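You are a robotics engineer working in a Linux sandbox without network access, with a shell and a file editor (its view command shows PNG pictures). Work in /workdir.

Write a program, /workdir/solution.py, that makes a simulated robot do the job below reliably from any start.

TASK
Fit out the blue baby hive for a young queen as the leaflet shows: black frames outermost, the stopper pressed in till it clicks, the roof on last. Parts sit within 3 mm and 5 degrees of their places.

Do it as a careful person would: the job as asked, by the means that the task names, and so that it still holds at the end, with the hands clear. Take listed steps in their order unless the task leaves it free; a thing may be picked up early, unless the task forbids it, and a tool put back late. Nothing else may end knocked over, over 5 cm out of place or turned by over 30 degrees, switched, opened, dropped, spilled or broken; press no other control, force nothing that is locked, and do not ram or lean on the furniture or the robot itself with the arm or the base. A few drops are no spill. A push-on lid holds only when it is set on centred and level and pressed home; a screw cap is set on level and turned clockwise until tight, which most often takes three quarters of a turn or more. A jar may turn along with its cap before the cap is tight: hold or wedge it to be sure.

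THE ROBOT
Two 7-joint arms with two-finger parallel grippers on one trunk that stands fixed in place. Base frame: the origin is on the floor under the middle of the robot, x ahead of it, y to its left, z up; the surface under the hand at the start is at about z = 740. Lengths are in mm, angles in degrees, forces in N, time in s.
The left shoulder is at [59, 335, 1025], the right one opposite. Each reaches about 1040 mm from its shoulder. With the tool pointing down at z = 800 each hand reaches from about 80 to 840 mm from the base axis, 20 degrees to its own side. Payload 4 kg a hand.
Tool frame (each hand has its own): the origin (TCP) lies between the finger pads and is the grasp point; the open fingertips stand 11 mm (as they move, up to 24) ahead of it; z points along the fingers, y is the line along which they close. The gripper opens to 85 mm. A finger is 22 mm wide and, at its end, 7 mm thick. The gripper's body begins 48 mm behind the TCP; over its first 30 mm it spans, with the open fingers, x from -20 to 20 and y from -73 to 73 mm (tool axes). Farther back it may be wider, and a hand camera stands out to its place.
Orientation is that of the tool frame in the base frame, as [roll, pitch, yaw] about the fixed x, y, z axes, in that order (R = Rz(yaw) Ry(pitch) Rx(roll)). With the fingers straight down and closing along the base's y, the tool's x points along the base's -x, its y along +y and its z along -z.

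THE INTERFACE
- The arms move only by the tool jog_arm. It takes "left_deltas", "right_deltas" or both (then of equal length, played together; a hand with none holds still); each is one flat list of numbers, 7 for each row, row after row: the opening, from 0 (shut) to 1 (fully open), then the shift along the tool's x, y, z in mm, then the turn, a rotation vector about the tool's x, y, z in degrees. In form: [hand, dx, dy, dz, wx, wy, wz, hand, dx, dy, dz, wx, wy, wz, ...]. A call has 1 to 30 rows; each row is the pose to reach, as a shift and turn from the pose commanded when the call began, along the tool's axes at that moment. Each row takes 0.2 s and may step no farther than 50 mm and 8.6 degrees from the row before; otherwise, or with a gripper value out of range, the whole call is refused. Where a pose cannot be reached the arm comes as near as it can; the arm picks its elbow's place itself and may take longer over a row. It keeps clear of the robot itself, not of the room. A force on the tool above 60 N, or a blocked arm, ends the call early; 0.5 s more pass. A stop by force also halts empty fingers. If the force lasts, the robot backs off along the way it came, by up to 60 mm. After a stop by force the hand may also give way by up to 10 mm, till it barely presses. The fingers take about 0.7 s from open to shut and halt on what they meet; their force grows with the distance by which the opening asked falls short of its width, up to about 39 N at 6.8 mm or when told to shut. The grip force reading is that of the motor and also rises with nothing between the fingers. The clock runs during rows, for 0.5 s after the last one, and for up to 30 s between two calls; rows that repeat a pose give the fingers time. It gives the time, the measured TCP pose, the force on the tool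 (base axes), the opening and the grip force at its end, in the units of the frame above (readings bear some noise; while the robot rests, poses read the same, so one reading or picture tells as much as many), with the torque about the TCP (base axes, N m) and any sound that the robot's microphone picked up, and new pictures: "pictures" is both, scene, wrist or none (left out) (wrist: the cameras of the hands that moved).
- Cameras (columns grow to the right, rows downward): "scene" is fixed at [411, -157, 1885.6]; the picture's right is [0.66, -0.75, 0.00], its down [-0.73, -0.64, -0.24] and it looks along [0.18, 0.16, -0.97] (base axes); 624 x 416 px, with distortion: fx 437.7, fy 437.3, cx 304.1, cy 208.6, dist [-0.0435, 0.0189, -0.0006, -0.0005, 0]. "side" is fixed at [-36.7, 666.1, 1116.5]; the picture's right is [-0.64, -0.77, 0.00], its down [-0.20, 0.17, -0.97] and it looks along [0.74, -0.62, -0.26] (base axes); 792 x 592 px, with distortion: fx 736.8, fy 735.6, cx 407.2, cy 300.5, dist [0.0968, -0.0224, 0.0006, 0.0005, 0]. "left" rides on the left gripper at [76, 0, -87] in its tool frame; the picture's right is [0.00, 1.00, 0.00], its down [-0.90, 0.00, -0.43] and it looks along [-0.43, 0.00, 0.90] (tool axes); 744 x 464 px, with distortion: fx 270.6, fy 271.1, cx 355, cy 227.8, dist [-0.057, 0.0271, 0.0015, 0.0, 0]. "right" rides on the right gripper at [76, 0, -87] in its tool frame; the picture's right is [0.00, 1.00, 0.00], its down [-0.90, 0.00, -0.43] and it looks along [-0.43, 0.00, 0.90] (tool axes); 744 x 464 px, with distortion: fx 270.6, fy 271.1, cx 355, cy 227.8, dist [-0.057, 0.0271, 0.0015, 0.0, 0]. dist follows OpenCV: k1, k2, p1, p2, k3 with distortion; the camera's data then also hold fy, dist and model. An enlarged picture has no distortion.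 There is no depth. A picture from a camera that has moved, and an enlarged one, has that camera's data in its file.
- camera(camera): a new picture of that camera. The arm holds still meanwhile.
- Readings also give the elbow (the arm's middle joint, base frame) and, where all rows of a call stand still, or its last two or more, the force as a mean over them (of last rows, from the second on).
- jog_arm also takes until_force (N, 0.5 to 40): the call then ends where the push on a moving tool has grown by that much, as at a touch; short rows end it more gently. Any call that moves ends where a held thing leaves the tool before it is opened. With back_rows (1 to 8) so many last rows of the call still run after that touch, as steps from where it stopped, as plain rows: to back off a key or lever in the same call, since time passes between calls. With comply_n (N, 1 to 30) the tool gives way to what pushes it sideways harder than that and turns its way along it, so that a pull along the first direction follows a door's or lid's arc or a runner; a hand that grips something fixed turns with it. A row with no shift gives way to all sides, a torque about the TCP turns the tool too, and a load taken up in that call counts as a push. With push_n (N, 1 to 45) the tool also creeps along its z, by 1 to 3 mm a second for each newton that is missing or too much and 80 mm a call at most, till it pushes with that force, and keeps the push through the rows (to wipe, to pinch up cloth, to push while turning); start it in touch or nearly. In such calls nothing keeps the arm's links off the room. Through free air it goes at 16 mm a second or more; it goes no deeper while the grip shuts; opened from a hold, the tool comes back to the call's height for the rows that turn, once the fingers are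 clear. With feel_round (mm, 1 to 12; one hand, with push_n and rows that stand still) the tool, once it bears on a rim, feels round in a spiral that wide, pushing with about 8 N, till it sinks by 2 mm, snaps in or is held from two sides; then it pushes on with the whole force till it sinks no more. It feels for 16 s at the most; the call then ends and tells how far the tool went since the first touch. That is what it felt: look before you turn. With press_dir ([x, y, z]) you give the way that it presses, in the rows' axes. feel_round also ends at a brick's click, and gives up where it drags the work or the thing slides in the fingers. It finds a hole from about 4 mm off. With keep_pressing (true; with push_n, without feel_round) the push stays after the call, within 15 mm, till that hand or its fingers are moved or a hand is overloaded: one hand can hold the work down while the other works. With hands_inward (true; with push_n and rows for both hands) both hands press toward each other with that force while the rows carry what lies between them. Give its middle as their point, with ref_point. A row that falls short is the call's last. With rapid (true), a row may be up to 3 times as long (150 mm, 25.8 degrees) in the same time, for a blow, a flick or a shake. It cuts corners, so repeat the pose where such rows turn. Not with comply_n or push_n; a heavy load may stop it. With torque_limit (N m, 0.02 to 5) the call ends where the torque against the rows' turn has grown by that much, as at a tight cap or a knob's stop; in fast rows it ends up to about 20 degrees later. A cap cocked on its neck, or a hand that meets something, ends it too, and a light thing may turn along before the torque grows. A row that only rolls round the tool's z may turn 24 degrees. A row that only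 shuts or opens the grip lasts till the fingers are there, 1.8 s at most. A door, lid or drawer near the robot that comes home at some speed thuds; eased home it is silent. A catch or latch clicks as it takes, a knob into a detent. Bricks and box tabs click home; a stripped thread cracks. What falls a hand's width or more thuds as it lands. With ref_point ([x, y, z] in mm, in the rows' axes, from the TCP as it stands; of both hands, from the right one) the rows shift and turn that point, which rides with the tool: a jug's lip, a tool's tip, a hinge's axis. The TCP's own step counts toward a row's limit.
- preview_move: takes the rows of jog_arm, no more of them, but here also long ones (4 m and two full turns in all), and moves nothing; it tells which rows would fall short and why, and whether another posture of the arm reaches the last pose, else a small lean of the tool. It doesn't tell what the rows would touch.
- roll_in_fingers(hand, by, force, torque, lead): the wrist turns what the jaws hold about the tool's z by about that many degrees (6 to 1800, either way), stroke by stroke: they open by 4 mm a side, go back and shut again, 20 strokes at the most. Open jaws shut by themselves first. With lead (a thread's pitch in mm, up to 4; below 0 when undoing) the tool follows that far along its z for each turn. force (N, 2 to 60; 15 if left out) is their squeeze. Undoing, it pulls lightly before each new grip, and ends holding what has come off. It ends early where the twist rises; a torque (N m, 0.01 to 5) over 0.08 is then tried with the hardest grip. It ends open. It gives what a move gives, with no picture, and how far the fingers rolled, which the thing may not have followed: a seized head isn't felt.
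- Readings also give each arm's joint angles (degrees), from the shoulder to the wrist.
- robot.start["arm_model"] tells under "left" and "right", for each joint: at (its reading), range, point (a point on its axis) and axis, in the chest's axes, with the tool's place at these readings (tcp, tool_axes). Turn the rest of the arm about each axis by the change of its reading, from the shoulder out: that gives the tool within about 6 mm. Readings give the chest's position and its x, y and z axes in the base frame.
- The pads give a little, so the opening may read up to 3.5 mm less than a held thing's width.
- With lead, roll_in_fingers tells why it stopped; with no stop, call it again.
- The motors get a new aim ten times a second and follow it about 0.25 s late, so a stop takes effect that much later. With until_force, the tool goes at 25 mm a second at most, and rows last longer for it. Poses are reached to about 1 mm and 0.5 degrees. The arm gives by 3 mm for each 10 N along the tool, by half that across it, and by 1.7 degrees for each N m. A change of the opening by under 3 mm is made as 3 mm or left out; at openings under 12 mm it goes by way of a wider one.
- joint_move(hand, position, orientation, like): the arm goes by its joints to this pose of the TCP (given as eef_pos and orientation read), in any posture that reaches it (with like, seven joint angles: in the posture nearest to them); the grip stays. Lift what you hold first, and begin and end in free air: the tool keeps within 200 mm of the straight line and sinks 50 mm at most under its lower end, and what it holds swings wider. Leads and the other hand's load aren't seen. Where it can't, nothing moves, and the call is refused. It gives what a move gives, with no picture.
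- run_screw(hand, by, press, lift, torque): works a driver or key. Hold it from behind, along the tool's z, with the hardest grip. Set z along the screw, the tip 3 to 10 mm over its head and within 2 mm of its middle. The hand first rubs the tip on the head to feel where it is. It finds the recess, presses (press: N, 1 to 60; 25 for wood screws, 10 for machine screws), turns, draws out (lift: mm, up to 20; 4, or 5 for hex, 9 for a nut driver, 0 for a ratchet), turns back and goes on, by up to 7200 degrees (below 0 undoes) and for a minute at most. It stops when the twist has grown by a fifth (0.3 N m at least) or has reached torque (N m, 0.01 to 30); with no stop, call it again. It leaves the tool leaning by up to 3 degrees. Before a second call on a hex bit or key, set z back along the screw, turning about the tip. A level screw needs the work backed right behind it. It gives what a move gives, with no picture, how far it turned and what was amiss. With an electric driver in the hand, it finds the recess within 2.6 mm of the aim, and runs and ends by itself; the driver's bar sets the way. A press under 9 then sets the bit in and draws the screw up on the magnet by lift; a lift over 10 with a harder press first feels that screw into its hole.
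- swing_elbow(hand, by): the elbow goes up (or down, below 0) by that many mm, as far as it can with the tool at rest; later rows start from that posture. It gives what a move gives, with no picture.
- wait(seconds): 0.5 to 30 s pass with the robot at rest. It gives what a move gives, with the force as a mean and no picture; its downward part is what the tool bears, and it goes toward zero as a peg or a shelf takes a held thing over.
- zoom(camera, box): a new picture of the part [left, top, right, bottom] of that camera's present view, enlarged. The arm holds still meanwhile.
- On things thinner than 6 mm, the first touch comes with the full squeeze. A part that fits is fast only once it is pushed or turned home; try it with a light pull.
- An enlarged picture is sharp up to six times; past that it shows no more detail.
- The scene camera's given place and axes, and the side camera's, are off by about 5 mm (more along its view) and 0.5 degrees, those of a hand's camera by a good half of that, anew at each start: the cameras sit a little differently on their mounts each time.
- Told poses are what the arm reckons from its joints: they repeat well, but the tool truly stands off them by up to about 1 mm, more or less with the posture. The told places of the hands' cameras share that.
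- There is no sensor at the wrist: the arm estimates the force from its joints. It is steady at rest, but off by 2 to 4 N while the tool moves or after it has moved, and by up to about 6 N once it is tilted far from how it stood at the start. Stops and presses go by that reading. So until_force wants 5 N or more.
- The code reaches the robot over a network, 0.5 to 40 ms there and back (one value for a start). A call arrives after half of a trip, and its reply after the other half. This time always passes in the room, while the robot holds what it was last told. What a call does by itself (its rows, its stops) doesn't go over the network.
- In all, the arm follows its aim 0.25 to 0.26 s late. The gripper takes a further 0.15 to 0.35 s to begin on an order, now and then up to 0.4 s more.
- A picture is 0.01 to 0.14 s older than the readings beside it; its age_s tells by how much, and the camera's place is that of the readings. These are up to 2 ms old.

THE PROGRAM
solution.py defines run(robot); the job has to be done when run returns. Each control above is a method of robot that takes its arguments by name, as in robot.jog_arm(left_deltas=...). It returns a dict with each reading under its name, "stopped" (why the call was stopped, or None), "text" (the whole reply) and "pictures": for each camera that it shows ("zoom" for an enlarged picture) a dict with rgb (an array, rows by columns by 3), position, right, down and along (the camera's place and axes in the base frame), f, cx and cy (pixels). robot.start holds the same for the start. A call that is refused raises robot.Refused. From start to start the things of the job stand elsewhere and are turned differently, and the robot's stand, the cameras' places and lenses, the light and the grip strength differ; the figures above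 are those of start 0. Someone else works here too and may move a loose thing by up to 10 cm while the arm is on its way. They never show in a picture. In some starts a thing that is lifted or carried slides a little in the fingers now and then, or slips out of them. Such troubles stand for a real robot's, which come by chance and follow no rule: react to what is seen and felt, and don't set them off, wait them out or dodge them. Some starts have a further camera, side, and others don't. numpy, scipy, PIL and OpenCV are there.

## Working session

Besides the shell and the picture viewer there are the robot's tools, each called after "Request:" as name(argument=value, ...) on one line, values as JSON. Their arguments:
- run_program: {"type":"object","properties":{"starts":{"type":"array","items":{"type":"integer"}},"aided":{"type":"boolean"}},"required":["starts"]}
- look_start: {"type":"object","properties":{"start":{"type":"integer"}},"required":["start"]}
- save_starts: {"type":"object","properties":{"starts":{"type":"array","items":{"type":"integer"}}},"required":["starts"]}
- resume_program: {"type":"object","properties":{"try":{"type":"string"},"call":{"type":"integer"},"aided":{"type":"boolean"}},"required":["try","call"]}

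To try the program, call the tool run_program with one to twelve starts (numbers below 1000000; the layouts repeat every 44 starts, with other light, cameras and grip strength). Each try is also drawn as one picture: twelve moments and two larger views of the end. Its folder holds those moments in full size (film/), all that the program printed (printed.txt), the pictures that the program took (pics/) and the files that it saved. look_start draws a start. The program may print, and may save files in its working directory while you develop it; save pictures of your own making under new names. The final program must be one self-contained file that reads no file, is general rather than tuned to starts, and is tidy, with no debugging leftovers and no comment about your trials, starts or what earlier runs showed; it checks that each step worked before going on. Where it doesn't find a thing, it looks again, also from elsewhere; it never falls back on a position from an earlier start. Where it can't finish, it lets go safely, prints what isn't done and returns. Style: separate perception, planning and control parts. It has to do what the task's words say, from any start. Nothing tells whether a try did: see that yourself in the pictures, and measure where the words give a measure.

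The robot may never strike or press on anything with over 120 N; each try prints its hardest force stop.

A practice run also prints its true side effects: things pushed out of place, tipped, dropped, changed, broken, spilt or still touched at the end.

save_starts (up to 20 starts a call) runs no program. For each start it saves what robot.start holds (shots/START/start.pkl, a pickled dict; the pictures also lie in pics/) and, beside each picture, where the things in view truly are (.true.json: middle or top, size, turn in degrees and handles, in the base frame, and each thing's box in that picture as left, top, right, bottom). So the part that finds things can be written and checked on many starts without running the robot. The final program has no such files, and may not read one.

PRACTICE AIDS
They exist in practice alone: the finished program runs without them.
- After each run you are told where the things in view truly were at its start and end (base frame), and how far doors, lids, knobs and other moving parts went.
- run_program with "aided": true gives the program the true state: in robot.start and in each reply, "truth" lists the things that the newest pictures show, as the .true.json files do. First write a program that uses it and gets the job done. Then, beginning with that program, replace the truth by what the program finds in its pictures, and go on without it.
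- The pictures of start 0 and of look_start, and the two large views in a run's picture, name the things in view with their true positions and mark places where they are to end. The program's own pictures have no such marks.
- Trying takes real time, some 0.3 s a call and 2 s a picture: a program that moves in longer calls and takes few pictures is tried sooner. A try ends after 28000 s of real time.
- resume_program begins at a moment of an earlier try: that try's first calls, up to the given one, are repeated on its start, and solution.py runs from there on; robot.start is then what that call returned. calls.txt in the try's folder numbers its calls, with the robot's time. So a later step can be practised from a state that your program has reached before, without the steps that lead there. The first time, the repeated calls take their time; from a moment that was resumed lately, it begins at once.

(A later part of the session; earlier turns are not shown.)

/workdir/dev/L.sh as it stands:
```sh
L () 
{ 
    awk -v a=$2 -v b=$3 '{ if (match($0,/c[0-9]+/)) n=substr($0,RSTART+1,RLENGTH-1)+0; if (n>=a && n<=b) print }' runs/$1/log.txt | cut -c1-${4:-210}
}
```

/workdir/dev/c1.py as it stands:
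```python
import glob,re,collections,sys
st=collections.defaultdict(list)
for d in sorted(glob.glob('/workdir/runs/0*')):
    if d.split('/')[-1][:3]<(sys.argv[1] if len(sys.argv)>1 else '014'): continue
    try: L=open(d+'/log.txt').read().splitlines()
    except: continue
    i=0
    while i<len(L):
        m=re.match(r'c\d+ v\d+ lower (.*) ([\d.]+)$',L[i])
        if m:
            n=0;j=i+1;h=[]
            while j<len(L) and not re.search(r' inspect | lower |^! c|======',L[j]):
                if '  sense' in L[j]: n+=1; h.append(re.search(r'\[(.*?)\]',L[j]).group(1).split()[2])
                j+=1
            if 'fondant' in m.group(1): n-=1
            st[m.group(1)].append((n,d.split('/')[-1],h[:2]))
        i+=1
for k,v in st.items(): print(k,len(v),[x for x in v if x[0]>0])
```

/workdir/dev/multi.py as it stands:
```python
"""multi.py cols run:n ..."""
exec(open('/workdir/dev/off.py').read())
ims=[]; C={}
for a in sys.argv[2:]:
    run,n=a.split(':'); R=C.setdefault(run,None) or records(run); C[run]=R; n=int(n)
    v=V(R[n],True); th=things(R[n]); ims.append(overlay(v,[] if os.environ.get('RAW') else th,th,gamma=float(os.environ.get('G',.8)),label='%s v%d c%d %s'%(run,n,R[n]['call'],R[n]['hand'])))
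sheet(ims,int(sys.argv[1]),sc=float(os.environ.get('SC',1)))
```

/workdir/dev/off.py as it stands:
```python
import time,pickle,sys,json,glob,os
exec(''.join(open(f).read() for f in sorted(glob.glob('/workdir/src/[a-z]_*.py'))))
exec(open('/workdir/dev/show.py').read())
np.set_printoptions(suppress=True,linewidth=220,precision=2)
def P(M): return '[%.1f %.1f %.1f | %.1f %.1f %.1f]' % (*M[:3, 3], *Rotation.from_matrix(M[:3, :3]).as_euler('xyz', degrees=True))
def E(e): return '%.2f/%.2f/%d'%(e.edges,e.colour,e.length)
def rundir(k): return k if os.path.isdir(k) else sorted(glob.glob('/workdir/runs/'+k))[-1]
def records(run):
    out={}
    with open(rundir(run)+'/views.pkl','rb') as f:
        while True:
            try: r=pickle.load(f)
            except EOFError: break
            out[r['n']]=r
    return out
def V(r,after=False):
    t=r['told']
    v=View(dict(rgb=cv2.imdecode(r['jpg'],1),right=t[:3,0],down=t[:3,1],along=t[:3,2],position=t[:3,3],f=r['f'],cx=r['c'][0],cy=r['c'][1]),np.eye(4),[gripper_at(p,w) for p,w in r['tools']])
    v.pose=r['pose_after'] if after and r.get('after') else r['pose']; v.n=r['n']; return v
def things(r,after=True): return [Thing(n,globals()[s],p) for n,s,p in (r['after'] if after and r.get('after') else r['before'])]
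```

```bash
cd /workdir; grep -h "lower" runs/034*/log.txt | awk '{ $1="";$2=""; print }' | sort | uniq -c | sort -k3,4 | head -60; . dev/L.sh; awk '/====== fondant/{c++} c==2' runs/034_start63/log.txt | head -75 | cut -c1-220
```

```text
      1   lower black frame 13.0
      1   lower black frame 19.0
      1   lower black frame 22.0
      1   lower black frame 4.0
      2   lower black frame 7.0
      3   lower black frame 14.0
      4   lower black frame 6.0
      5   lower black frame 5.0
      6   lower black frame 15.0
      1   lower comb frame 6.0
      2   lower comb frame 4.0
      4   lower comb frame 5.0
     29   lower comb frame 0.0
     12   lower entrance slide 0.0
     12   lower feeder 0.0
      1   lower fondant block 52.0
      2   lower fondant block 42.0
      7   lower fondant block 44.0
     14   lower fondant block 43.0
     12   lower inner cover 0.0
     12   lower queen excluder 0.0
     12   lower roof 0.0
      9   lower stopper 0.0
      3   lower stopper 1.0
     12   lower vent slide 0.0
c174 v50 ====== fondant block
c174 v50 plan fondant block L own w21.0 ax0 cost 0.0 skew0 open35 [633.5 181.2 833.4 | -179.8 -39.7 -5.4] (array([ 0., -0., -0.]), array([ 0., -0., -0.])) cpu 0.1
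   .c175 jog_a l t338 [625.5, 101.7, 896.3] w 85.2 0.0 F [-2.1, -1.6, 3.1] q [-7, 49, -60, 107, 100, 53, -100]   
   .c176 jog_a l t339 [625.5, 101.5, 896.1] w 85.2 0.1 F [-2.2, -1.5, 2.9] q [-7, 49, -60, 107, 100, 54, -100]   
c177 v51 confirm fondant block True [638.7 180.4 750.4 | -0.0 0.6 -94.3] 0.96/1.00/170
   .c178 jog_a l t341 [632.2, 180.0, 896.5] w 85.2 0.1 F [-1.5, -0.5, 2.6] q [-19, 47, -61, 112, 104, 48, -98]   
   .c179 jog_a l t342 [632.2, 179.7, 896.5] w 85.2 0.1 F [-1.6, -0.5, 2.5] q [-18, 47, -61, 112, 104, 48, -98]   
c180 v52 confirm fondant block True [638.6 180.5 749.6 | -0.4 0.1 -94.4] 0.84/1.00/220
   .c181 jog_a l t344 [632.2, 179.7, 896.5] w 35.5 0.0 F [-1.6, -0.4, 2.6] q [-18, 47, -61, 112, 104, 48, -98]   
   .c182 jog_a l t347 [632.4, 180.4, 834.3] w 35.5 0.1 F [-0.3, -0.7, 2.3] q [-16, 55, -57, 114, 116, 50, -108] {'until_force': 6.0}  
   .c183 jog_a l t348 [632.4, 180.5, 835.0] w 20.8 1.0 F [-0.8, -1.0, 2.0] q [-16, 55, -57, 114, 116, 50, -108]   
   .c184 wait r t349 [633.2, -304.4, 952.9] w 85.2 0.1 F [-1.2, -0.6, 0.1] q [-52, 65, -48, 82, 145, -60, -62]   
   .c185 wait r t350 [633.1, -304.4, 952.9] w 85.2 0.1 F [-1.2, -0.6, 0.0] q [-52, 65, -48, 82, 145, -60, -62]   
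   .c186 jog_a l t352 [632.4, 180.5, 835.1] w 25.6 0.0 F [-0.5, -0.9, 2.1] q [-16, 55, -57, 114, 116, 50, -108]   
   .c187 jog_a l t354 [632.4, 180.5, 835.1] w 20.4 3.1 F [-0.4, -1.1, 2.2] q [-16, 55, -57, 114, 116, 50, -108]   
   .c188 wait r t354 [633.2, -304.4, 952.9] w 85.2 0.0 F [-1.2, -0.6, 0.0] q [-52, 65, -48, 82, 145, -60, -62]   
   .c189 wait r t356 [633.2, -304.4, 952.9] w 85.2 0.1 F [-1.2, -0.6, 0.0] q [-52, 65, -48, 82, 145, -60, -62]   
   .c190 jog_a l t357 [632.4, 180.5, 835.1] w 26.4 0.1 F [-0.4, -1.0, 1.9] q [-16, 55, -57, 114, 116, 50, -108]   
   .c191 jog_a l t358 [632.4, 180.5, 835.2] w 20.4 3.4 F [-0.7, -0.9, 1.9] q [-16, 55, -57, 114, 116, 50, -108]   
   .c192 wait r t359 [633.1, -304.4, 952.9] w 85.2 0.1 F [-1.1, -0.6, 0.1] q [-52, 65, -48, 82, 145, -60, -62]   
   .c193 wait r t360 [633.2, -304.4, 952.9] w 85.2 0.1 F [-1.2, -0.6, 0.1] q [-52, 65, -48, 82, 145, -60, -62]   
   .c194 jog_a l t362 [632.3, 180.8, 859.8] w 20.4 3.3 F [-1.7, -0.5, 0.5] q [-17, 51, -58, 114, 111, 49, -104]   
   .c195 jog_a l t368 [682.6, -154.2, 966.4] w 20.4 3.3 F [-1.3, -0.1, 1.4] q [39, 66, -51, 35, 85, 82, -80]   
   .c196 jog_a l t369 [682.6, -154.2, 966.2] w 20.4 3.6 F [-1.2, -0.3, 1.2] q [39, 66, -51, 35, 85, 82, -80]   
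c198 v54 track hive True ['0.87/0.99/3292'] [695.1 -49.4 740.1 | -0.2 0.1 -78.9]
c198 v54 track hive True ['0.84/0.99/2796'] [695.0 -49.4 740.1 | -0.0 0.1 -78.8]
c198 v54 track feeder False ['0.67/0.06/160', '0.82/1.00/105'] 
c198 v54 track fondant block True ['0.89/1.00/106', '0.92/1.00/292'] 
c198 v54   sense fondant block [ -1.1   -2.4  126.37   0.6    0.82   0.36] bias [-0.87 -2.62  0.62  0.12  0.03  0.25] hold [-0.7 -6.4 86.7 | 179.2 -39.6 90.2]
   .c199 jog_a l t371 [682.3, -152.9, 967.1] w 20.4 3.1 F [-1.0, 0.5, 1.1] q [38, 65, -52, 38, 85, 81, -81] {'until_force': 6.0}  
   .c200 jog_a l t374 [684.5, -153.4, 912.7] w 20.4 3.8 F [-1.5, -0.6, 2.6] q [37, 68, -49, 42, 85, 76, -86] {'until_force': 6.0}  
c202 v56 track hive True ['0.87/0.98/2692'] [695.0 -49.3 740.1 | 0.0 0.1 -78.8]
c202 v56 track hive True ['0.82/0.98/3040'] [694.6 -49.3 740.1 | -0.0 0.1 -78.8]
c202 v56 track feeder False ['0.54/0.22/275', '0.89/1.00/17'] 
c202 v56 track fondant block True ['0.88/0.98/114', '0.81/0.89/138'] 
c202 v56   sense fondant block [ 0.9  -1.75 73.84 -0.53 -0.19 -0.34] bias [-0.9  -3.04  0.63  0.06  0.04  0.2 ] hold [-1.6 -6.4 85.7 | 179.3 -40.3 90.3]
   .c203 jog_a l t376 [683.7, -152.8, 911.4] w 20.4 3.3 F [-1.3, -1.3, 2.4] q [37, 69, -51, 42, 88, 78, -87] {'until_force': 6.0}  
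c203 v56 lower fondant block 43.0
   .c204 jog_a l t378 [685.5, -152.5, 881.3] w 20.4 3.5 F [-2.5, -0.3, 1.9] q [36, 70, -50, 44, 88, 76, -90] {'until_force': 6.0}  
c206 v58 track hive True ['0.88/0.97/2688'] [694.4 -49.3 740.2 | -0.1 0.1 -78.8]
c206 v58 track hive True ['0.80/0.94/2844'] [694.9 -49.3 740.3 | -0.1 0.1 -78.8]
c206 v58 track feeder False ['0.57/0.56/295', '0.90/1.00/12'] 
c206 v58 track fondant block True ['0.85/1.00/102', '0.50/0.08/14'] 
c206 v58   sense fondant block [-0.64 -1.28 43.01 -0.97 -0.68  0.86] bias [-0.81 -2.56  0.78  0.07  0.04  0.19] hold [-0.2 -6.8 84.9 | -179.6 -41.2 88.9]
   .c207 jog_a l t380 [685.5, -152.6, 881.8] w 25.9 0.1 F [-2.4, -0.3, 2.5] q [36, 70, -50, 44, 88, 76, -90]   
   .c208 jog_a l t382 [684.8, -152.8, 922.3] w 25.9 0.1 F [-1.5, -0.5, 2.0] q [37, 68, -50, 41, 86, 78, -86]   
   .c209 jog_a l t384 [684.8, -152.7, 921.9] w 85.2 0.1 F [-1.5, -0.5, 1.9] q [37, 68, -50, 41, 86, 78, -86]   
   .c210 jog_a l t386 [611.1, -127.9, 920.0] w 85.2 0.1 F [-0.7, -0.5, 2.1] q [31, 62, -57, 55, 79, 82, -90]   
   .c211 jog_a l t387 [610.9, -128.1, 919.5] w 85.2 0.1 F [-1.0, -0.7, 2.0] q [31, 63, -57, 55, 79, 82, -90]   
   .c213 jog_a l t389 [627.1, -206.2, 919.4] w 85.2 0.1 F [-1.3, 0.5, 1.5] q [47, 72, -53, 21, 78, 86, -74]   
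   .c214 jog_a l t390 [626.8, -206.4, 919.3] w 85.2 0.1 F [-1.6, 0.7, 1.4] q [46, 72, -53, 22, 78, 86, -75]   
c216 v61 track hive True ['0.93/0.98/2508'] [694.9 -49.5 740.3 | -0.0 0.1 -78.9]
c216 v61 track hive True ['0.82/0.97/4112', '0.81/1.00/3640'] [694.8 -49.2 740.2 | -0.1 0.1 -78.8]
c216 v61 track feeder False ['0.51/0.39/827', '0.38/0.17/537', '0.46/0.57/105'] 
c216 v61 inspect fondant block True [-1.56  2.41 -2.38  0.07  0.52 -0.44]
! inspect True fondant block [-1.56  2.41 -2.38  0.07  0.52 -0.44]
c216 v61 ====== black frame
c216 v61 plan black frame L own w18.0 ax0 cost 0.0 skew0 open32 [762.6 331.5 859.1 | -179.3 -39.4 -4.3] (array([ 0., -0., -0.]), array([ 0., -0., -0.])) cpu 0.1
   .c217 jog_a l t397 [756.9, 251.9, 898.5] w 85.2 0.2 F [-1.1, -0.9, 1.2] q [-24, 55, -59, 90, 92, 42, -69]   
   .c218 jog_a l t398 [756.9, 251.7, 898.5] w 85.2 0.0 F [-1.0, -0.7, 1.1] q [-24, 55, -59, 90, 92, 42, -69]   
c219 v62 confirm black frame True [768.7 331.5 757.0 | -0.2 0.1 -94.1] 0.64/0.99/690
   .c220 jog_a l t400 [761.8, 331.8, 897.1] w 85.2 0.1 F [-0.6, -1.2, 2.6] q [-34, 57, -61, 91, 91, 38, -60]   
   .c221 jog_a l t401 [762.0, 331.7, 896.5] w 85.2 0.1 F [-1.2, -1.2, 2.4] q [-34, 57, -61, 91, 91, 38, -60]   
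c222 v63 confirm black frame True [768.7 331.6 757.0 | -0.1 0.6 -94.0] 0.78/0.95/246
   .c223 jog_a l t403 [762.1, 331.7, 896.5] w 31.9 0.0 F [-1.2, -1.2, 2.3] q [-34, 57, -61, 91, 91, 38, -60]   
   .c224 jog_a l t405 [761.0, 330.7, 855.7] w 31.9 0.0 F [-1.6, -0.8, 2.0] q [-32, 60, -57, 93, 100, 35, -68] {'until_force': 6.0}  
   .c225 jog_a l t407 [761.0, 330.6, 855.8] w 18.0 41.6 F [-2.0, -0.6, 2.6] q [-32, 60, -57, 93, 100, 35, -68]   
   .c226 jog_a l t409 [761.4, 330.8, 881.3] w 18.0 42.3 F [-1.4, -0.2, 1.2] q [-33, 57, -58, 92, 94, 36, -63]   
   .c227 jog_a l t414 [668.4, 42.3, 979.6] w 18.0 41.9 F [-0.6, 1.1, 1.9] q [10, 48, -55, 80, 82, 70, -94]   
   .c228 jog_a l t415 [668.3, 42.3, 978.5] w 18.0 42.2 F [-0.9, 0.9, 1.7] q [10, 48, -55, 80, 82, 70, -94]   
c230 v65 track hive True ['0.89/0.97/4200'] [694.9 -49.1 740.1 | -0.1 0.1 -78.8]
c230 v65 track hive True ['0.82/0.84/2068'] [695.3 -49.1 740.0 | -0.1 0.1 -78.8]
c230 v65 track black frame True ['0.83/0.95/174', '0.90/0.92/1068'] 
c230 v65   sense black frame [ -0.01  -0.49 118.56   0.25   0.4   -0.51] bias [-0.97 -2.18  0.57 -0.06  0.05  0.25] hold [-0.9 -8.4 98.0 | 179.8 -39.9 90.5]
   .c231 jog_a l t417 [668.9, 42.5, 977.7] w 18.0 41.4 F [-0.8, -0.3, 1.9] q [10, 48, -55, 80, 82, 70, -94] {'until_force': 6.0}  
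```

```bash
cd /workdir; RAW=1 G=0.55 python3 dev/multi.py 2 034_start63:59 034_start63:60 034_start55:62 034_start55:63; grep "inspect fondant\|inspect feeder" runs/034_start55/log.txt runs/034_start63/log.txt
```

```text
runs/034_start55/log.txt:c136 v41 inspect feeder True [-0.31  0.2   0.1  -0.04  0.13  0.07]
runs/034_start55/log.txt:c179 v52 inspect fondant block True [-1.65  1.21 -0.01 -0.86 -0.13  0.13]
runs/034_start55/log.txt:c224 v65 inspect fondant block True [-1.81  1.53 -0.11 -0.27 -0.01 -0.32]
runs/034_start63/log.txt:c135 v39 inspect feeder True [ 1.37 -0.61  0.05 -0.01 -0.13  0.15]
runs/034_start63/log.txt:c174 v50 inspect fondant block True [ 1.07 -1.04  0.19 -0.01  0.8   0.32]
runs/034_start63/log.txt:c216 v61 inspect fondant block True [-1.56  2.41 -2.38  0.07  0.52 -0.44]
```

View /workdir/m.png

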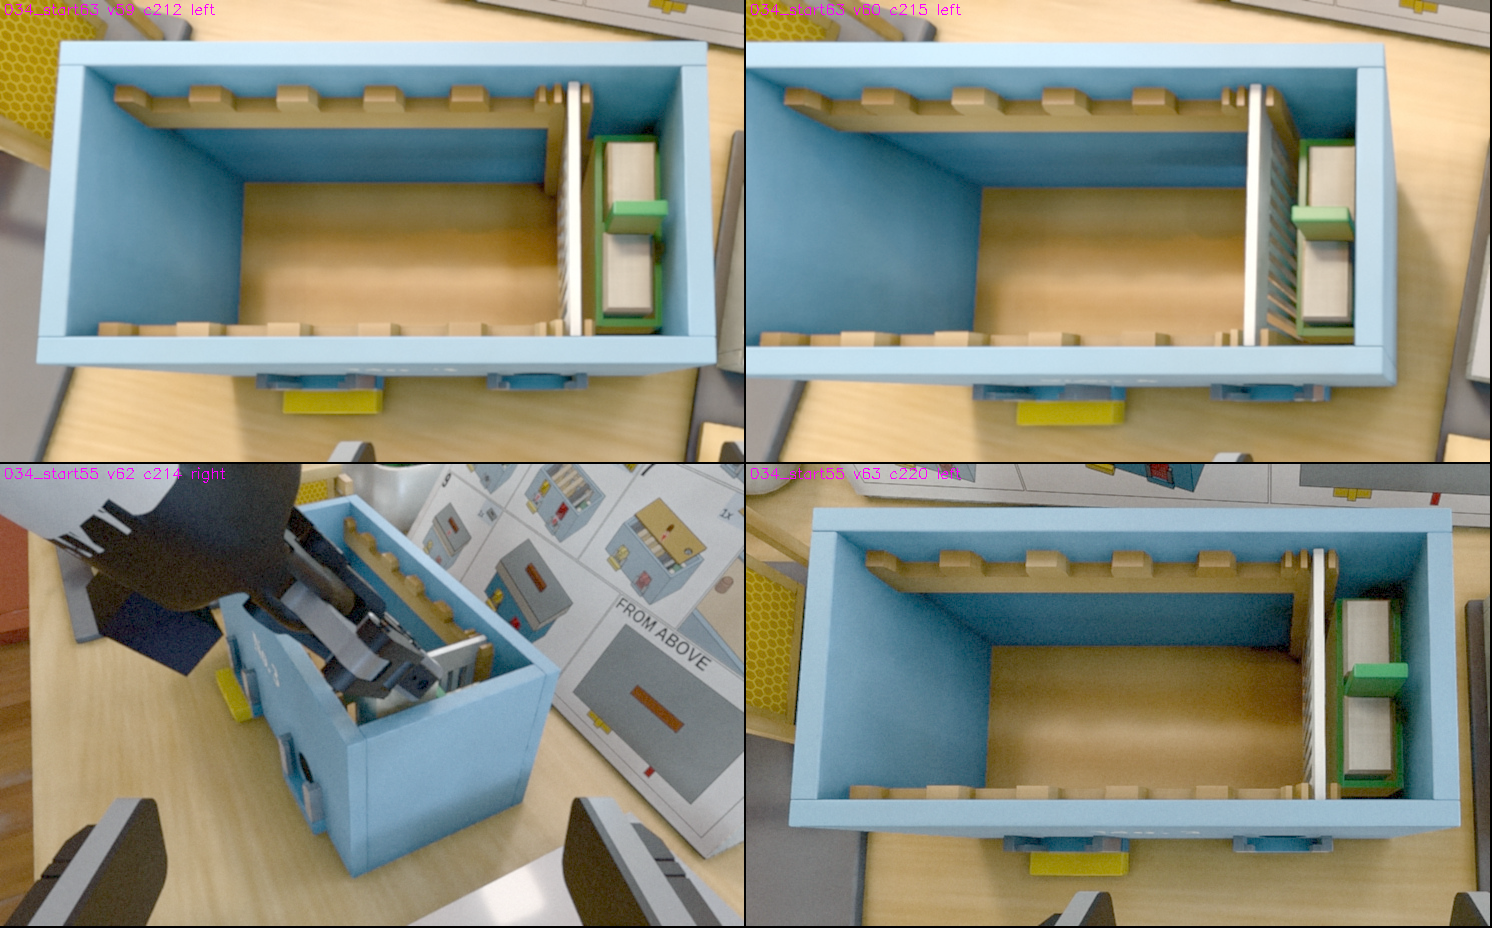

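```bash
cd /workdir; for d in runs/034*; do echo $d $(grep "inspect feeder" $d/log.txt | cut -d' ' -f6-) '|' $(grep "sense feeder" $d/log.txt | tail -1 | cut -d' ' -f7-16); done; awk '/====== feeder/{c++} c==1' runs/034_start63/log.txt | grep -v track | sed -n 14,32p | cut -c1-220; grep -h "inspect fondant" runs/034*/log.txt | cut -d' ' -f7-
```

```text
runs/034_start45 [-0.45 0.19 0.19 0.01 0.44 -0.16] | [ 0.36 0.17 56.43 0.25 -0.13 -0.03] bias
runs/034_start47 [-0.12 -0.09 0.06 -0.05 -0.1 -0.2 ] | [-1.43 -0.41 56.41 -0.21 0.12 0.26] bias [
runs/034_start48 [ 0.04 0.38 -0.08 0.09 0.49 0.09] | [-0.27 0.25 55.74 -0.02 0.08 0.12] bias
runs/034_start51 [ 0.34 -0.17 0.18 -0.01 -0.07 0.12] | [ 0.75 0.13 54.83 -0.16 -1.69 0.13] bias
runs/034_start53 [-0.62 0.13 -0.04 0.11 -0.13 0.01] | [ 0.49 0.25 55.6 0.15 -0.48 -0.
runs/034_start55 [-0.31 0.2 0.1 -0.04 0.13 0.07] | [-0.17 0.62 55.36 0.18 -0.33 0.16] bias
runs/034_start56 [ 0.43 -0.5 0.23 0.05 0.04 -0. ] | [-0.11 -0.35 55.16 0.01 -0.45 0.05] bias [-0.25
runs/034_start58 [-0.39 0.31 0.08 -0.04 -0.12 -0.02] | [-0.68 -0.14 56.18 -0.27 -0.03 0.03] bias [-1.26
runs/034_start60 [-0.5 0.77 -0.14 -0.08 0.1 -0.11] | [ 1.02 0.11 55.7 -0.16 -1.51 -0.12] bias
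runs/034_start61 [ 0.14 0.3 0.39 0.09 -0.21 0.01] | [ 0.6 0.35 55.07 -0.1 -0.5
runs/034_start62 [-0.19 -0.68 0.11 -0.07 0.1 0.31] | [-0.09 0.13 55.23 -0.01 -0.72 0.12] bias [
runs/034_start63 [ 1.37 -0.61 0.05 -0.01 -0.13 0.15] | [ 0.56 -0.94 55.19 -0.27 -0.79 -0.05] bias [-0.91 -2.36
   .c111 jog_a l t246 [700.2, -62.3, 989.8] w 6.0 40.4 F [0.3, -1.3, 0.1] q [-2, 75, -96, 48, 60, 71, 34]   
   .c112 jog_a l t248 [711.9, -133.1, 989.9] w 6.0 40.3 F [2.0, -1.1, -0.3] q [9, 74, -92, 34, 60, 71, 35]   
   .c113 jog_a l t249 [711.9, -133.1, 990.0] w 6.0 40.8 F [1.9, -1.2, -0.2] q [9, 74, -92, 34, 60, 71, 35]   
c115 v32   sense feeder [ -5.28   0.22 130.49   0.14   1.18  -0.38] bias [-0.91 -2.36  0.98  0.01  0.05  0.2 ] hold [-11.3 -0.3 109.1 | 179.5 -41.3 0.3]
   .c116 jog_a l t251 [712.4, -132.8, 989.2] w 6.0 40.8 F [2.1, -1.2, -0.8] q [8, 75, -93, 36, 60, 69, 35] {'until_force': 6.0}  
   .c117 jog_a l t253 [711.5, -133.4, 970.2] w 6.0 40.8 F [1.7, -1.5, 0.2] q [7, 77, -94, 39, 62, 68, 33] {'until_force': 6.0}  
c119 v34   sense feeder [ -2.31  -0.28 110.52   0.19  -0.48  -0.18] bias [-0.91 -2.36  0.98  0.01  0.05  0.2 ] hold [-10.9 -0.1 109.6 | 179.6 -40.8 0.6]
   .c120 jog_a l t254 [711.6, -133.5, 971.2] w 6.0 40.9 F [2.2, -1.0, -0.3] q [8, 76, -94, 38, 62, 68, 34] {'until_force': 6.0}  
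   .c121 jog_a l t257 [712.0, -135.9, 915.2] w 6.0 40.7 F [0.3, -0.5, 0.8] q [6, 80, -91, 43, 63, 63, 33] {'until_force': 6.0}  
c123 v36   sense feeder [ 0.56 -0.94 55.19 -0.27 -0.79 -0.05] bias [-0.91 -2.36  0.98  0.01  0.05  0.2 ] hold [-10.6 -0.4 110.1 | 179.7 -40.1 0.2]
   .c124 jog_a l t259 [711.9, -136.0, 916.4] w 6.0 40.6 F [1.2, -1.9, 0.0] q [7, 80, -91, 42, 63, 64, 33] {'until_force': 6.0}  
c124 v36 lower feeder 0.0
   .c125 jog_a l t263 [712.7, -137.0, 859.6] w 6.0 40.4 F [0.2, -2.2, 0.3] q [6, 85, -90, 45, 65, 59, 33] {'until_force': 6.0}  
   .c126 jog_a l t264 [712.7, -137.0, 859.6] w 12.8 0.2 F [0.2, -2.4, 0.7] q [6, 85, -90, 45, 65, 59, 33]   
   .c127 jog_a l t266 [712.3, -136.5, 906.4] w 12.8 0.1 F [1.1, -2.0, 0.9] q [6, 81, -92, 43, 64, 63, 33]   
   .c128 jog_a l t268 [712.3, -136.6, 906.2] w 85.2 0.1 F [1.0, -2.2, 0.9] q [6, 81, -92, 43, 64, 63, 33]   
   .c129 jog_a l t270 [739.3, -65.8, 926.0] w 85.2 0.0 F [0.3, -0.6, -0.6] q [10, 77, -88, 27, 63, 78, 42]   
   .c130 jog_a l t271 [739.3, -65.9, 925.6] w 85.2 0.0 F [0.3, -0.6, -0.6] q [10, 77, -88, 27, 63, 78, 42]   
   .c132 jog_a l t272 [660.8, -81.0, 925.0] w 85.2 0.0 F [1.1, -2.0, 0.1] q [1, 74, -88, 55, 65, 70, 22]   
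[-1.09  0.65 -0.09 -0.24 -0.59  0.9 ]
[-0.46  1.12  0.09 -0.28  0.59 -0.61]
[-1.06  0.06 -0.07 -0.37  0.36  0.59]
[1.55 1.22 0.4  0.11 0.32 0.54]
[-0.51 -0.25  0.09  0.04 -0.04  0.37]
[ 0.47  1.33 -0.17 -0.1   0.61  0.77]
[-2.11 -1.59 -0.25  0.07 -0.37 -0.24]
[-0.46  0.15 -0.21 -0.26  0.68 -0.02]
[-1.84  0.79  0.11 -1.18  0.11  0.43]
[-1.36  0.85  0.05 -1.06  0.81 -0.92]
[-1.65  1.21 -0.01 -0.86 -0.13  0.13]
[-1.81  1.53 -0.11 -0.27 -0.01 -0.32]
[-1.31  0.57 -1.16 -3.21  2.24  2.45]
[-1.53  1.21 -2.46 -0.26  1.02  0.07]
[ 1.24 -0.49 -0.01  0.03  1.41  0.14]
[ 0.89  1.8  -0.21  0.08  1.25 -0.05]
[-0.14  0.23  0.04 -0.06  0.05 -0.12]
[ 0.15  0.65  0.05 -0.84 -0.05  0.27]
[-0.36  0.27 -0.24 -0.36 -0.21  0.3 ]
[-0.79  0.22 -0.42 -0.53 -0.35 -0.4 ]
[-1.11  0.01 -0.44 -0.14  0.5  -2.5 ]
[-1.23  1.29 -0.18 -0.2   0.3  -0.1 ]
[ 1.07 -1.04  0.19 -0.01  0.8   0.32]
[-1.56  2.41 -2.38  0.07  0.52 -0.44]
```

```bash
cd /workdir; . dev/L.sh; L 034_start51 474 505 220; python3 dev/c1.py 034
```

```text
   .c474 jog_a r t793 [543.5, -427.5, 909.7] w 85.1 0.0 F [1.5, -2.8, -0.1] q [-72, 67, -91, 104, 60, 57, 15]   
c475 v142 confirm stopper True [600.4 -484.1 748.7 | -0.1 -0.7 -63.4] 0.95/1.00/206
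   .c476 jog_a r t795 [598.8, -485.0, 909.2] w 85.1 0.1 F [0.3, -1.6, 0.4] q [-68, 72, -91, 88, 58, 65, 29]   
   .c477 jog_a r t796 [598.8, -484.8, 909.4] w 85.1 0.2 F [0.4, -1.4, 0.3] q [-68, 72, -91, 88, 58, 65, 29]   
c478 v143 confirm stopper True [600.3 -484.1 749.2 | -0.4 -1.0 -63.5] 0.92/0.99/192
   .c479 jog_a r t798 [598.8, -484.9, 909.4] w 46.0 0.1 F [0.3, -1.5, 0.2] q [-68, 72, -91, 88, 58, 65, 29]   
   .c480 jog_a r t804 [599.1, -484.5, 782.2] w 46.0 0.0 F [-0.2, -0.2, 1.8] q [-68, 82, -82, 93, 69, 54, 28] {'until_force': 6.0}  
   .c481 jog_a r t805 [599.1, -484.9, 782.3] w 0.0 29.3 F [0.1, -0.2, 1.8] q [-68, 81, -82, 93, 69, 54, 28]   
   .c482 jog_a r t807 [599.1, -484.9, 782.3] w 36.9 0.0 F [0.1, -0.2, 1.7] q [-68, 81, -82, 93, 69, 54, 28]   
   .c483 jog_a r t808 [599.0, -484.9, 782.2] w 46.0 0.0 F [0.1, -0.2, 1.7] q [-68, 81, -82, 93, 69, 54, 28]   
   .c484 jog_a r t809 [599.0, -484.9, 782.2] w 46.0 0.0 F [0.1, -0.2, 1.7] q [-68, 81, -82, 93, 69, 54, 28]   
   .c485 jog_a r t814 [598.6, -484.6, 918.5] w 46.0 0.0 F [-1.0, -1.8, 0.8] q [-68, 71, -92, 87, 58, 66, 29]   
! take_up failed c485
! stock again c485 right
   .c486 jog_a r t818 [584.1, -486.5, 1014.2] w 46.0 0.0 F [-0.4, 0.0, 0.4] q [-66, 43, -82, 94, 55, 59, -29]   
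   .c487 jog_a r t819 [584.2, -486.8, 1014.2] w 46.0 0.0 F [-0.5, 0.1, 0.4] q [-66, 43, -82, 94, 55, 59, -29]   
   .c489 jog_a r t821 [594.6, -347.4, 1014.2] w 46.0 0.1 F [-1.9, -1.5, 2.1] q [-48, 37, -77, 97, 56, 58, -47]   
   .c490 jog_a r t822 [594.6, -347.4, 1014.2] w 46.0 0.1 F [-1.9, -1.5, 2.1] q [-48, 37, -77, 97, 56, 58, -47]   
c491 v145 search roof [763.4 -366.0 747.6 | 0.3 -0.0 87.4] 0.91/0.99/4208
c491 v145 search stopper [648.4 -457.4 749.2 | -1.1 -1.3 0.6] 0.83/1.00/448
c491 v145 plan stopper R own w32.0 ax0 cost 0.0 skew0 open46 [646.4 -458.2 782.5 | 178.0 -30.0 49.4] (array([ 0.,  0., -0.]), array([ 0.,  0., -0.])) cpu 0.2
   .c492 jog_a r t830 [594.6, -347.4, 1014.3] w 84.7 0.0 F [-1.9, -1.4, 2.2] q [-48, 37, -77, 97, 56, 58, -47]   
   .c493 jog_a r t833 [586.1, -405.3, 910.3] w 84.7 0.0 F [1.7, -1.0, 1.0] q [-65, 68, -90, 98, 60, 58, 19]   
   .c494 jog_a r t834 [586.3, -405.0, 908.3] w 84.7 0.1 F [1.9, -0.9, 1.0] q [-65, 68, -90, 98, 61, 58, 19]   
c495 v146 confirm stopper True [648.3 -457.3 749.1 | 0.5 -0.9 -82.1] 0.97/0.99/212
   .c496 jog_a r t836 [646.9, -457.5, 909.7] w 84.7 0.1 F [-0.1, -2.2, 0.9] q [-60, 72, -90, 81, 59, 66, 30]   
   .c497 jog_a r t837 [646.7, -457.6, 909.9] w 84.7 0.0 F [0.0, -2.2, 0.8] q [-60, 72, -90, 81, 59, 66, 30]   
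c498 v147 confirm stopper True [648.3 -457.1 749.2 | 0.4 -0.8 -82.5] 0.94/0.99/192
   .c499 jog_a r t839 [646.7, -457.6, 909.9] w 46.0 0.0 F [0.0, -2.2, 0.9] q [-60, 72, -90, 81, 59, 66, 30]   
   .c500 jog_a r t845 [646.5, -457.6, 782.5] w 46.0 0.0 F [0.7, -0.8, -0.5] q [-60, 82, -81, 86, 69, 55, 28] {'until_force': 6.0}  
   .c501 jog_a r t847 [646.3, -457.6, 782.4] w 31.5 41.3 F [0.6, -0.8, -0.2] q [-60, 82, -81, 86, 69, 55, 28]   
   .c502 jog_a r t849 [646.5, -457.7, 807.4] w 31.5 40.2 F [0.3, -1.8, -0.6] q [-60, 80, -83, 86, 66, 56, 28]   
   .c503 jog_a r t855 [711.4, -122.7, 927.5] w 31.5 40.8 F [-0.7, -2.7, -0.1] q [-21, 63, -77, 77, 66, 55, -9]   
   .c504 jog_a r t856 [711.4, -122.8, 914.8] w 31.5 40.4 F [-0.4, -1.4, -0.7] q [-21, 64, -76, 78, 66, 54, -10]   
queen excluder 12 []
feeder 12 []
fondant block 24 []
black frame 24 []
comb frame 36 [(1, '034_start56', ['23.98'])]
entrance slide 12 [(1, '034_start48', ['31.46']), (3, '034_start55', ['30.92', '30.58']), (1, '034_start63', ['30.63'])]
vent slide 12 []
inner cover 12 []
stopper 12 []
roof 12 [(1, '034_start55', ['11.95'])]
```

```bash
cd /workdir; for s in 48 55 63; do echo $s; awk '/====== entrance/{c=1} /====== vent/{c=0} c==1' runs/034_start$s/log.txt | grep -v "track hive" | awk '/sense/{f=1} f' | cut -c1-200 | sed 's/bias.*hold/hold/; s/ q \[.*\] / /' | head -42; done
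```

```text
48
c377 v110   sense entrance slide [ -0.44 -10.61 128.29   0.69   0.63  -0.06] hold [-0.7 -30.1 62.4 | 179.0 -39.2 90.5]
   .c378 jog_a l t629 [585.3, 24.0, 942.0] w 12.2 43.5 F [0.3, 1.2, 1.6] {'until_force': 6.0}  
   .c379 jog_a l t634 [593.9, 23.2, 855.1] w 12.2 43.9 F [1.9, -0.2, 1.6] {'until_force': 6.0}  
c381 v112 track entrance slide True ['0.91/1.00/163', '0.87/0.97/313'] 
c381 v112   sense entrance slide [ 0.32 -3.81 41.69 -0.43 -0.44  0.2 ] hold [-0.7 -30.2 61.2 | 179.3 -39.7 90.1]
   .c382 jog_a l t635 [593.9, 23.4, 854.2] w 12.2 43.6 F [0.9, -0.3, 1.9] {'until_force': 6.0}  
   .c383 jog_a l t636 [597.0, 22.6, 847.1] w 12.2 43.6 F [0.6, -0.1, 1.6] {'until_force': 6.0}  
c385 v114 track entrance slide True ['0.80/1.00/160', '0.82/0.91/312'] 
c385 v114   sense entrance slide [ 0.48 -0.59 33.53 -0.18 -0.15  0.06] hold [-0.7 -30.1 61.8 | 179.4 -39.8 90.1]
   .c386 jog_a l t638 [597.1, 22.7, 847.4] w 12.2 43.6 F [0.6, -0.1, 1.5] {'until_force': 6.0}  
c386 v114 lower entrance slide 0.0
   .c387 jog_a l t640 [597.6, 22.8, 839.3] w 12.2 43.9 F [-0.2, 1.5, 2.8] {'until_force': 6.0} stopped in row 6 (left hand): the force on the tool changed by as muc
   .c388 jog_a l t641 [597.4, 23.2, 842.0] w 12.2 44.0 F [1.5, 0.5, 0.3]   
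   .c389 jog_a l t642 [597.4, 22.8, 844.8] w 12.2 44.3 F [1.4, 0.4, 0.6] {'until_force': 6.0}  
c391 v116 track entrance slide True ['0.79/1.00/156', '0.83/0.92/310'] 
c391 v116   sense entrance slide [-0.55  0.05 31.46  0.13  0.1   0.01] hold [-0.3 -30.0 61.8 | 179.6 -39.9 90.0]
   .c392 jog_a l t643 [597.4, 22.9, 844.6] w 12.2 44.4 F [1.5, 0.4, 0.7] {'until_force': 6.0}  
   .c393 jog_a l t646 [598.1, 22.6, 812.6] w 12.2 44.0 F [0.4, 0.1, 3.4] {'until_force': 9.0}  
   .c394 jog_a l t647 [598.0, 21.9, 811.7] w 16.7 0.0 F [1.7, -0.2, 1.6]   
   .c395 jog_a l t651 [598.0, 22.4, 904.7] w 16.7 0.1 F [0.6, -0.1, 1.9]   
   .c396 jog_a l t653 [597.9, 22.4, 904.6] w 84.7 0.0 F [0.5, -0.2, 1.8]   
   .c397 jog_a l t654 [543.1, 63.1, 905.8] w 84.7 0.1 F [1.2, 0.9, 1.3]   
   .c398 jog_a l t655 [543.3, 63.2, 905.3] w 84.7 0.1 F [1.2, 1.2, 1.6]   
   .c400 jog_a l t657 [540.3, -16.9, 905.1] w 84.7 0.1 F [1.7, 1.0, 2.6]   
   .c401 jog_a l t658 [540.4, -16.6, 905.4] w 84.7 0.1 F [1.6, 1.0, 2.5]   
c403 v119 inspect entrance slide True [-0.32 -0.76 -0.88  1.34 -0.49  0.2 ]
55
c388 v114   sense entrance slide [  0.06 -11.22 128.97   1.29   0.32   0.32] hold [-0.5 -29.4 62.8 | 179.2 -38.6 90.4]
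   .c389 jog_a l t644 [621.1, 17.8, 943.8] w 12.1 30.1 F [1.1, -1.1, -0.9] {'until_force': 6.0}  
   .c390 jog_a l t648 [629.3, 18.9, 856.1] w 12.1 30.9 F [1.6, -0.5, 0.9] {'until_force': 6.0}  
c392 v116 track entrance slide True ['0.92/1.00/153', '0.78/0.94/313'] 
c392 v116   sense entrance slide [ 0.53 -3.77 41.28 -0.44 -0.72 -0.07] hold [-0.4 -29.7 62.7 | 179.7 -39.1 90.1]
   .c393 jog_a l t650 [628.7, 17.6, 856.1] w 12.1 31.0 F [1.9, -0.7, 0.7] {'until_force': 6.0}  
   .c394 jog_a l t651 [633.0, 18.7, 849.5] w 12.1 30.8 F [1.2, -1.2, 1.5] {'until_force': 6.0}  
c396 v118 track entrance slide True ['0.85/0.99/157', '0.78/0.80/312'] 
c396 v118   sense entrance slide [-0.26 -0.12 34.91 -0.25  0.24 -0.01] hold [-0.3 -29.5 62.3 | 179.3 -39.1 90.2]
   .c397 jog_a l t653 [632.9, 18.9, 849.5] w 12.1 31.1 F [1.6, -1.4, 1.3] {'until_force': 6.0}  
c397 v118 lower entrance slide 0.0
   .c398 jog_a l t655 [633.1, 18.8, 839.4] w 12.1 30.9 F [2.1, 0.2, 1.7] {'until_force': 6.0} stopped in row 6 (left hand): the force on the tool changed by as much a
   .c399 jog_a l t656 [632.8, 18.3, 843.1] w 12.1 30.8 F [2.5, -0.9, -0.8]   
   .c400 jog_a l t656 [632.9, 18.1, 844.8] w 12.1 30.7 F [2.3, -0.8, -0.3] {'until_force': 6.0}  
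c402 v120 track entrance slide True ['0.83/1.00/157', '0.77/0.83/307'] 
c402 v120   sense entrance slide [-0.35 -0.48 30.92 -0.3   0.36  0.  ] hold [-0.3 -29.4 61.7 | 179.2 -39.1 90.3]
   .c403 jog_a l t658 [633.2, 17.6, 844.2] w 12.1 30.7 F [1.9, -0.7, 0.6] {'until_force': 6.0}  
   .c404 jog_a l t660 [634.2, 18.4, 839.7] w 12.1 30.8 F [0.2, 0.2, 2.0] {'until_force': 9.0} stopped in row 5 (left hand): the force on the tool changed by as much a
   .c405 jog_a l t661 [634.2, 17.9, 843.4] w 12.1 30.2 F [1.5, -0.6, -0.6]   
   .c406 jog_a l t662 [632.4, 18.0, 845.6] w 12.1 30.5 F [1.9, -1.2, -0.4] {'until_force': 6.0}  
c408 v122 track entrance slide True ['0.79/1.00/150', '0.77/0.93/312'] 
c408 v122   sense entrance slide [ 1.09 -1.7  30.58 -0.01 -0.68  0.28] hold [-0.6 -29.6 62.9 | 179.8 -38.8 89.8]
   .c409 jog_a l t663 [633.8, 18.0, 846.7] w 12.1 30.9 F [0.9, -0.8, -0.1] {'until_force': 6.0}  
c411 v124 track entrance slide True ['0.85/1.00/157', '0.77/0.86/310'] 
c411 v124   sense entrance slide [ 0.03 -0.86 31.49 -0.75  0.56 -0.22] hold [-0.5 -29.8 63.0 | 179.2 -39.3 90.3]
   .c412 jog_a l t665 [633.6, 18.2, 846.5] w 12.1 30.7 F [0.8, -1.2, 0.3] {'until_force': 6.0}  
   .c413 jog_a l t668 [632.8, 18.8, 814.1] w 12.1 30.7 F [3.6, 0.0, 2.2] {'until_force': 9.0}  
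   .c414 jog_a l t669 [632.3, 18.5, 813.6] w 16.7 0.1 F [0.4, -2.1, 0.0]   
   .c415 jog_a l t672 [633.0, 18.4, 905.7] w 16.7 0.1 F [1.7, -1.4, -0.1]   
   .c416 jog_a l t674 [632.9, 18.5, 905.5] w 85.1 0.0 F [1.6, -1.4, -0.1]   
   .c417 jog_a l t676 [576.7, 56.1, 906.7] w 85.1 0.1 F [1.2, -0.5, -0.7]   
   .c418 jog_a l t677 [576.8, 55.9, 906.5] w 85.1 0.0 F [1.2, -0.5, -0.6]   
   .c420 jog_a l t679 [579.8, -24.7, 906.3] w 85.1 0.0 F [1.5, 1.5, -0.2]   
   .c421 jog_a l t680 [579.9, -24.4, 906.6] w 85.1 0.1 F [1.5, 1.5, -0.4]   
c423 v127 inspect entrance slide True [-0.53 -0.77 -0.88  1.74 -0.09  0.33]
63
c381 v110   sense entrance slide [  0.55 -12.32 130.12   1.23   1.26  -0.02] hold [-1.2 -30.1 61.3 | 178.4 -38.8 90.9]
   .c382 jog_a l t641 [578.1, -10.6, 941.2] w 12.0 41.6 F [-2.2, -1.2, 1.4] {'until_force': 6.0}  
   .c383 jog_a l t646 [585.6, -8.7, 853.9] w 12.0 41.9 F [-1.3, -0.2, 1.5] {'until_force': 6.0}  
c385 v112 track entrance slide True ['0.90/1.00/189', '0.89/0.92/318'] 
c385 v112   sense entrance slide [-0.52 -4.87 40.58 -0.5   0.18 -0.05] hold [-1.9 -30.4 60.8 | 178.1 -39.1 91.1]
   .c386 jog_a l t647 [585.6, -8.8, 854.3] w 12.0 41.9 F [-1.4, -0.3, 1.7] {'until_force': 6.0}  
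   .c387 jog_a l t648 [589.4, -8.4, 846.4] w 12.0 42.0 F [-1.6, -0.9, 2.3] {'until_force': 6.0}  
c389 v114 track entrance slide True ['0.81/0.98/183', '0.85/0.85/316'] 
c389 v114   sense entrance slide [ 0.77 -0.94 32.95 -0.48 -1.13 -0.18] hold [-1.5 -30.2 61.0 | 179.4 -39.4 90.4]
   .c390 jog_a l t650 [589.3, -8.7, 846.8] w 12.0 41.8 F [-1.5, -0.5, 2.3] {'until_force': 6.0}  
c390 v114 lower entrance slide 0.0
   .c391 jog_a l t652 [590.0, -8.6, 838.1] w 12.0 41.3 F [-3.7, 0.2, 3.1] {'until_force': 6.0} stopped in row 6 (left hand): the force on the tool changed by as much 
   .c392 jog_a l t653 [589.8, -8.6, 841.5] w 12.0 41.9 F [-2.0, -1.3, 2.0]   
   .c393 jog_a l t654 [589.1, -9.7, 844.1] w 12.0 41.6 F [-1.9, -1.3, 1.7] {'until_force': 6.0}  
c395 v116 track entrance slide True ['0.82/1.00/168', '0.84/0.87/315'] 
c395 v116   sense entrance slide [-0.99 -0.52 30.63  0.22  0.89  0.54] hold [-1.4 -30.3 61.3 | 178.1 -39.2 91.0]
   .c396 jog_a l t655 [588.9, -9.4, 843.7] w 12.0 41.9 F [-1.5, -0.8, 2.6] {'until_force': 6.0}  
   .c397 jog_a l t658 [590.0, -9.0, 812.4] w 12.0 41.9 F [-2.4, -0.1, 3.9] {'until_force': 9.0}  
   .c398 jog_a l t659 [589.7, -9.1, 812.2] w 16.8 0.1 F [-2.6, -0.1, 2.3]   
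   .c399 jog_a l t663 [590.1, -9.6, 905.9] w 16.8 0.1 F [-1.7, 0.4, 1.0]   
   .c400 jog_a l t664 [590.1, -9.6, 905.9] w 85.2 0.1 F [-1.4, 0.6, 1.0]   
   .c401 jog_a l t666 [527.4, 17.2, 906.2] w 85.2 0.1 F [-1.2, -1.5, 1.3]   
   .c402 jog_a l t667 [527.2, 17.2, 906.3] w 85.2 0.0 F [-1.2, -1.6, 1.2]   
   .c404 jog_a l t669 [543.1, -61.0, 906.7] w 85.2 0.0 F [-1.4, -0.3, 2.1]   
   .c405 jog_a l t670 [542.6, -60.9, 906.2] w 85.2 0.1 F [-1.4, -0.3, 1.7]   
c407 v119 inspect entrance slide True [-1.02 -1.08 -0.65  0.65  0.46  0.24]
```

```bash
cd /workdir; for s in 45 56 53; do grep -B5 "^! c.*slipped" runs/034_start$s/log.txt | cut -c1-250 | sed 's/ q \[[^]]*\]//'; done
```

```text
   .c352 jog_a l t589 [595.9, 268.5, 896.4] w 25.9 0.1 F [0.8, -0.6, 0.3]   
   .c353 jog_a l t594 [596.1, 267.6, 807.4] w 25.9 0.0 F [0.9, 0.1, -0.1] {'until_force': 6.0}  
   .c354 jog_a l t595 [596.1, 267.6, 807.6] w 12.0 38.1 F [1.0, -0.1, -0.7]   
   .c355 jog_a l t597 [596.3, 268.0, 832.9] w 12.0 39.1 F [1.7, 0.4, -1.2]   
   .c356 jog_a l t600 [591.9, 158.6, 942.4] w 0.0 30.7 F [1.1, 1.3, 0.5]  stopped in row 13 (left hand): the held thing left the tool; the commanded pose is now the measured one {'heard': 'thud', 'stopped in row 13 
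! c356 the entrance slide slipped out of the fingers
c273 v80 confirm comb frame True [749.4 246.9 758.0 | 0.0 0.3 -88.2] 0.97/1.00/246
   .c274 jog_a l t475 [742.4, 245.5, 898.1] w 31.6 0.1 F [-1.4, -2.0, -2.1]   
   .c275 jog_a l t478 [741.9, 245.4, 857.2] w 31.6 0.1 F [-0.9, -0.7, -1.9] {'until_force': 6.0}  
   .c276 jog_a l t480 [741.8, 245.4, 858.2] w 18.0 44.7 F [-0.6, -0.6, -1.5]   
   .c277 jog_a l t481 [742.1, 246.6, 882.6] w 0.0 36.1 F [-0.3, -1.2, -3.3]  stopped in row 8 (left hand): the held thing left the tool; the commanded pose is now the measured one {'stopped in row 8 (left hand)': 'th
! c277 the comb frame slipped out of the fingers
--
c349 v101 confirm comb frame True [751.1 196.9 758.2 | 0.1 0.3 -88.2] 0.95/1.00/246
   .c350 jog_a l t617 [744.0, 196.3, 897.1] w 31.6 0.1 F [0.2, -1.7, -1.7]   
   .c351 jog_a l t620 [744.1, 196.0, 857.3] w 31.6 0.0 F [-0.3, -1.8, -1.2] {'until_force': 6.0}  
   .c352 jog_a l t621 [744.2, 195.9, 857.5] w 18.0 44.7 F [0.1, -1.9, -0.6]   
   .c353 jog_a l t623 [744.0, 196.5, 883.0] w 0.0 35.9 F [-1.5, -0.5, -2.3]  stopped in row 7 (left hand): the held thing left the tool; the commanded pose is now the measured one {'stopped in row 7 (left hand)': 'the
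! c353 the comb frame slipped out of the fingers
c104 v30 confirm feeder True [612.2 398.0 747.9 | 0.2 0.3 -92.3] 0.92/0.76/782
   .c105 jog_a l t225 [612.7, 413.2, 896.2] w 20.0 0.0 F [-1.2, -0.1, 2.0]   
   .c106 jog_a l t227 [612.6, 413.1, 855.4] w 20.0 0.1 F [1.2, -0.1, 2.1] {'until_force': 6.0}  
   .c107 jog_a l t228 [612.6, 413.1, 855.3] w 6.0 36.2 F [1.1, -0.2, 2.1]   
   .c108 jog_a l t231 [612.3, 412.7, 881.2] w 0.0 29.0 F [-0.1, 1.2, -0.5]  stopped in row 8 (left hand): the held thing left the tool; the commanded pose is now the measured one {'stopped in row 8 (left hand)': 'the
! c108 the feeder slipped out of the fingers
--
c292 v84 confirm comb frame True [763.0 230.2 757.8 | -0.1 0.2 -92.4] 0.99/1.00/246
   .c293 jog_a l t546 [755.9, 229.8, 897.9] w 32.0 0.0 F [0.3, 0.3, 1.4]   
   .c294 jog_a l t549 [756.4, 229.8, 856.6] w 32.0 0.0 F [0.0, 0.5, 2.7] {'until_force': 6.0}  
   .c295 jog_a l t550 [756.1, 229.8, 857.5] w 18.0 37.9 F [-1.2, -1.0, 5.1]   
   .c296 jog_a l t552 [756.6, 230.6, 882.8] w 0.0 30.0 F [0.3, 0.2, 1.7]  stopped in row 7 (left hand): the held thing left the tool; the commanded pose is now the measured one {'stopped in row 7 (left hand)': 'the h
! c296 the comb frame slipped out of the fingers
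```

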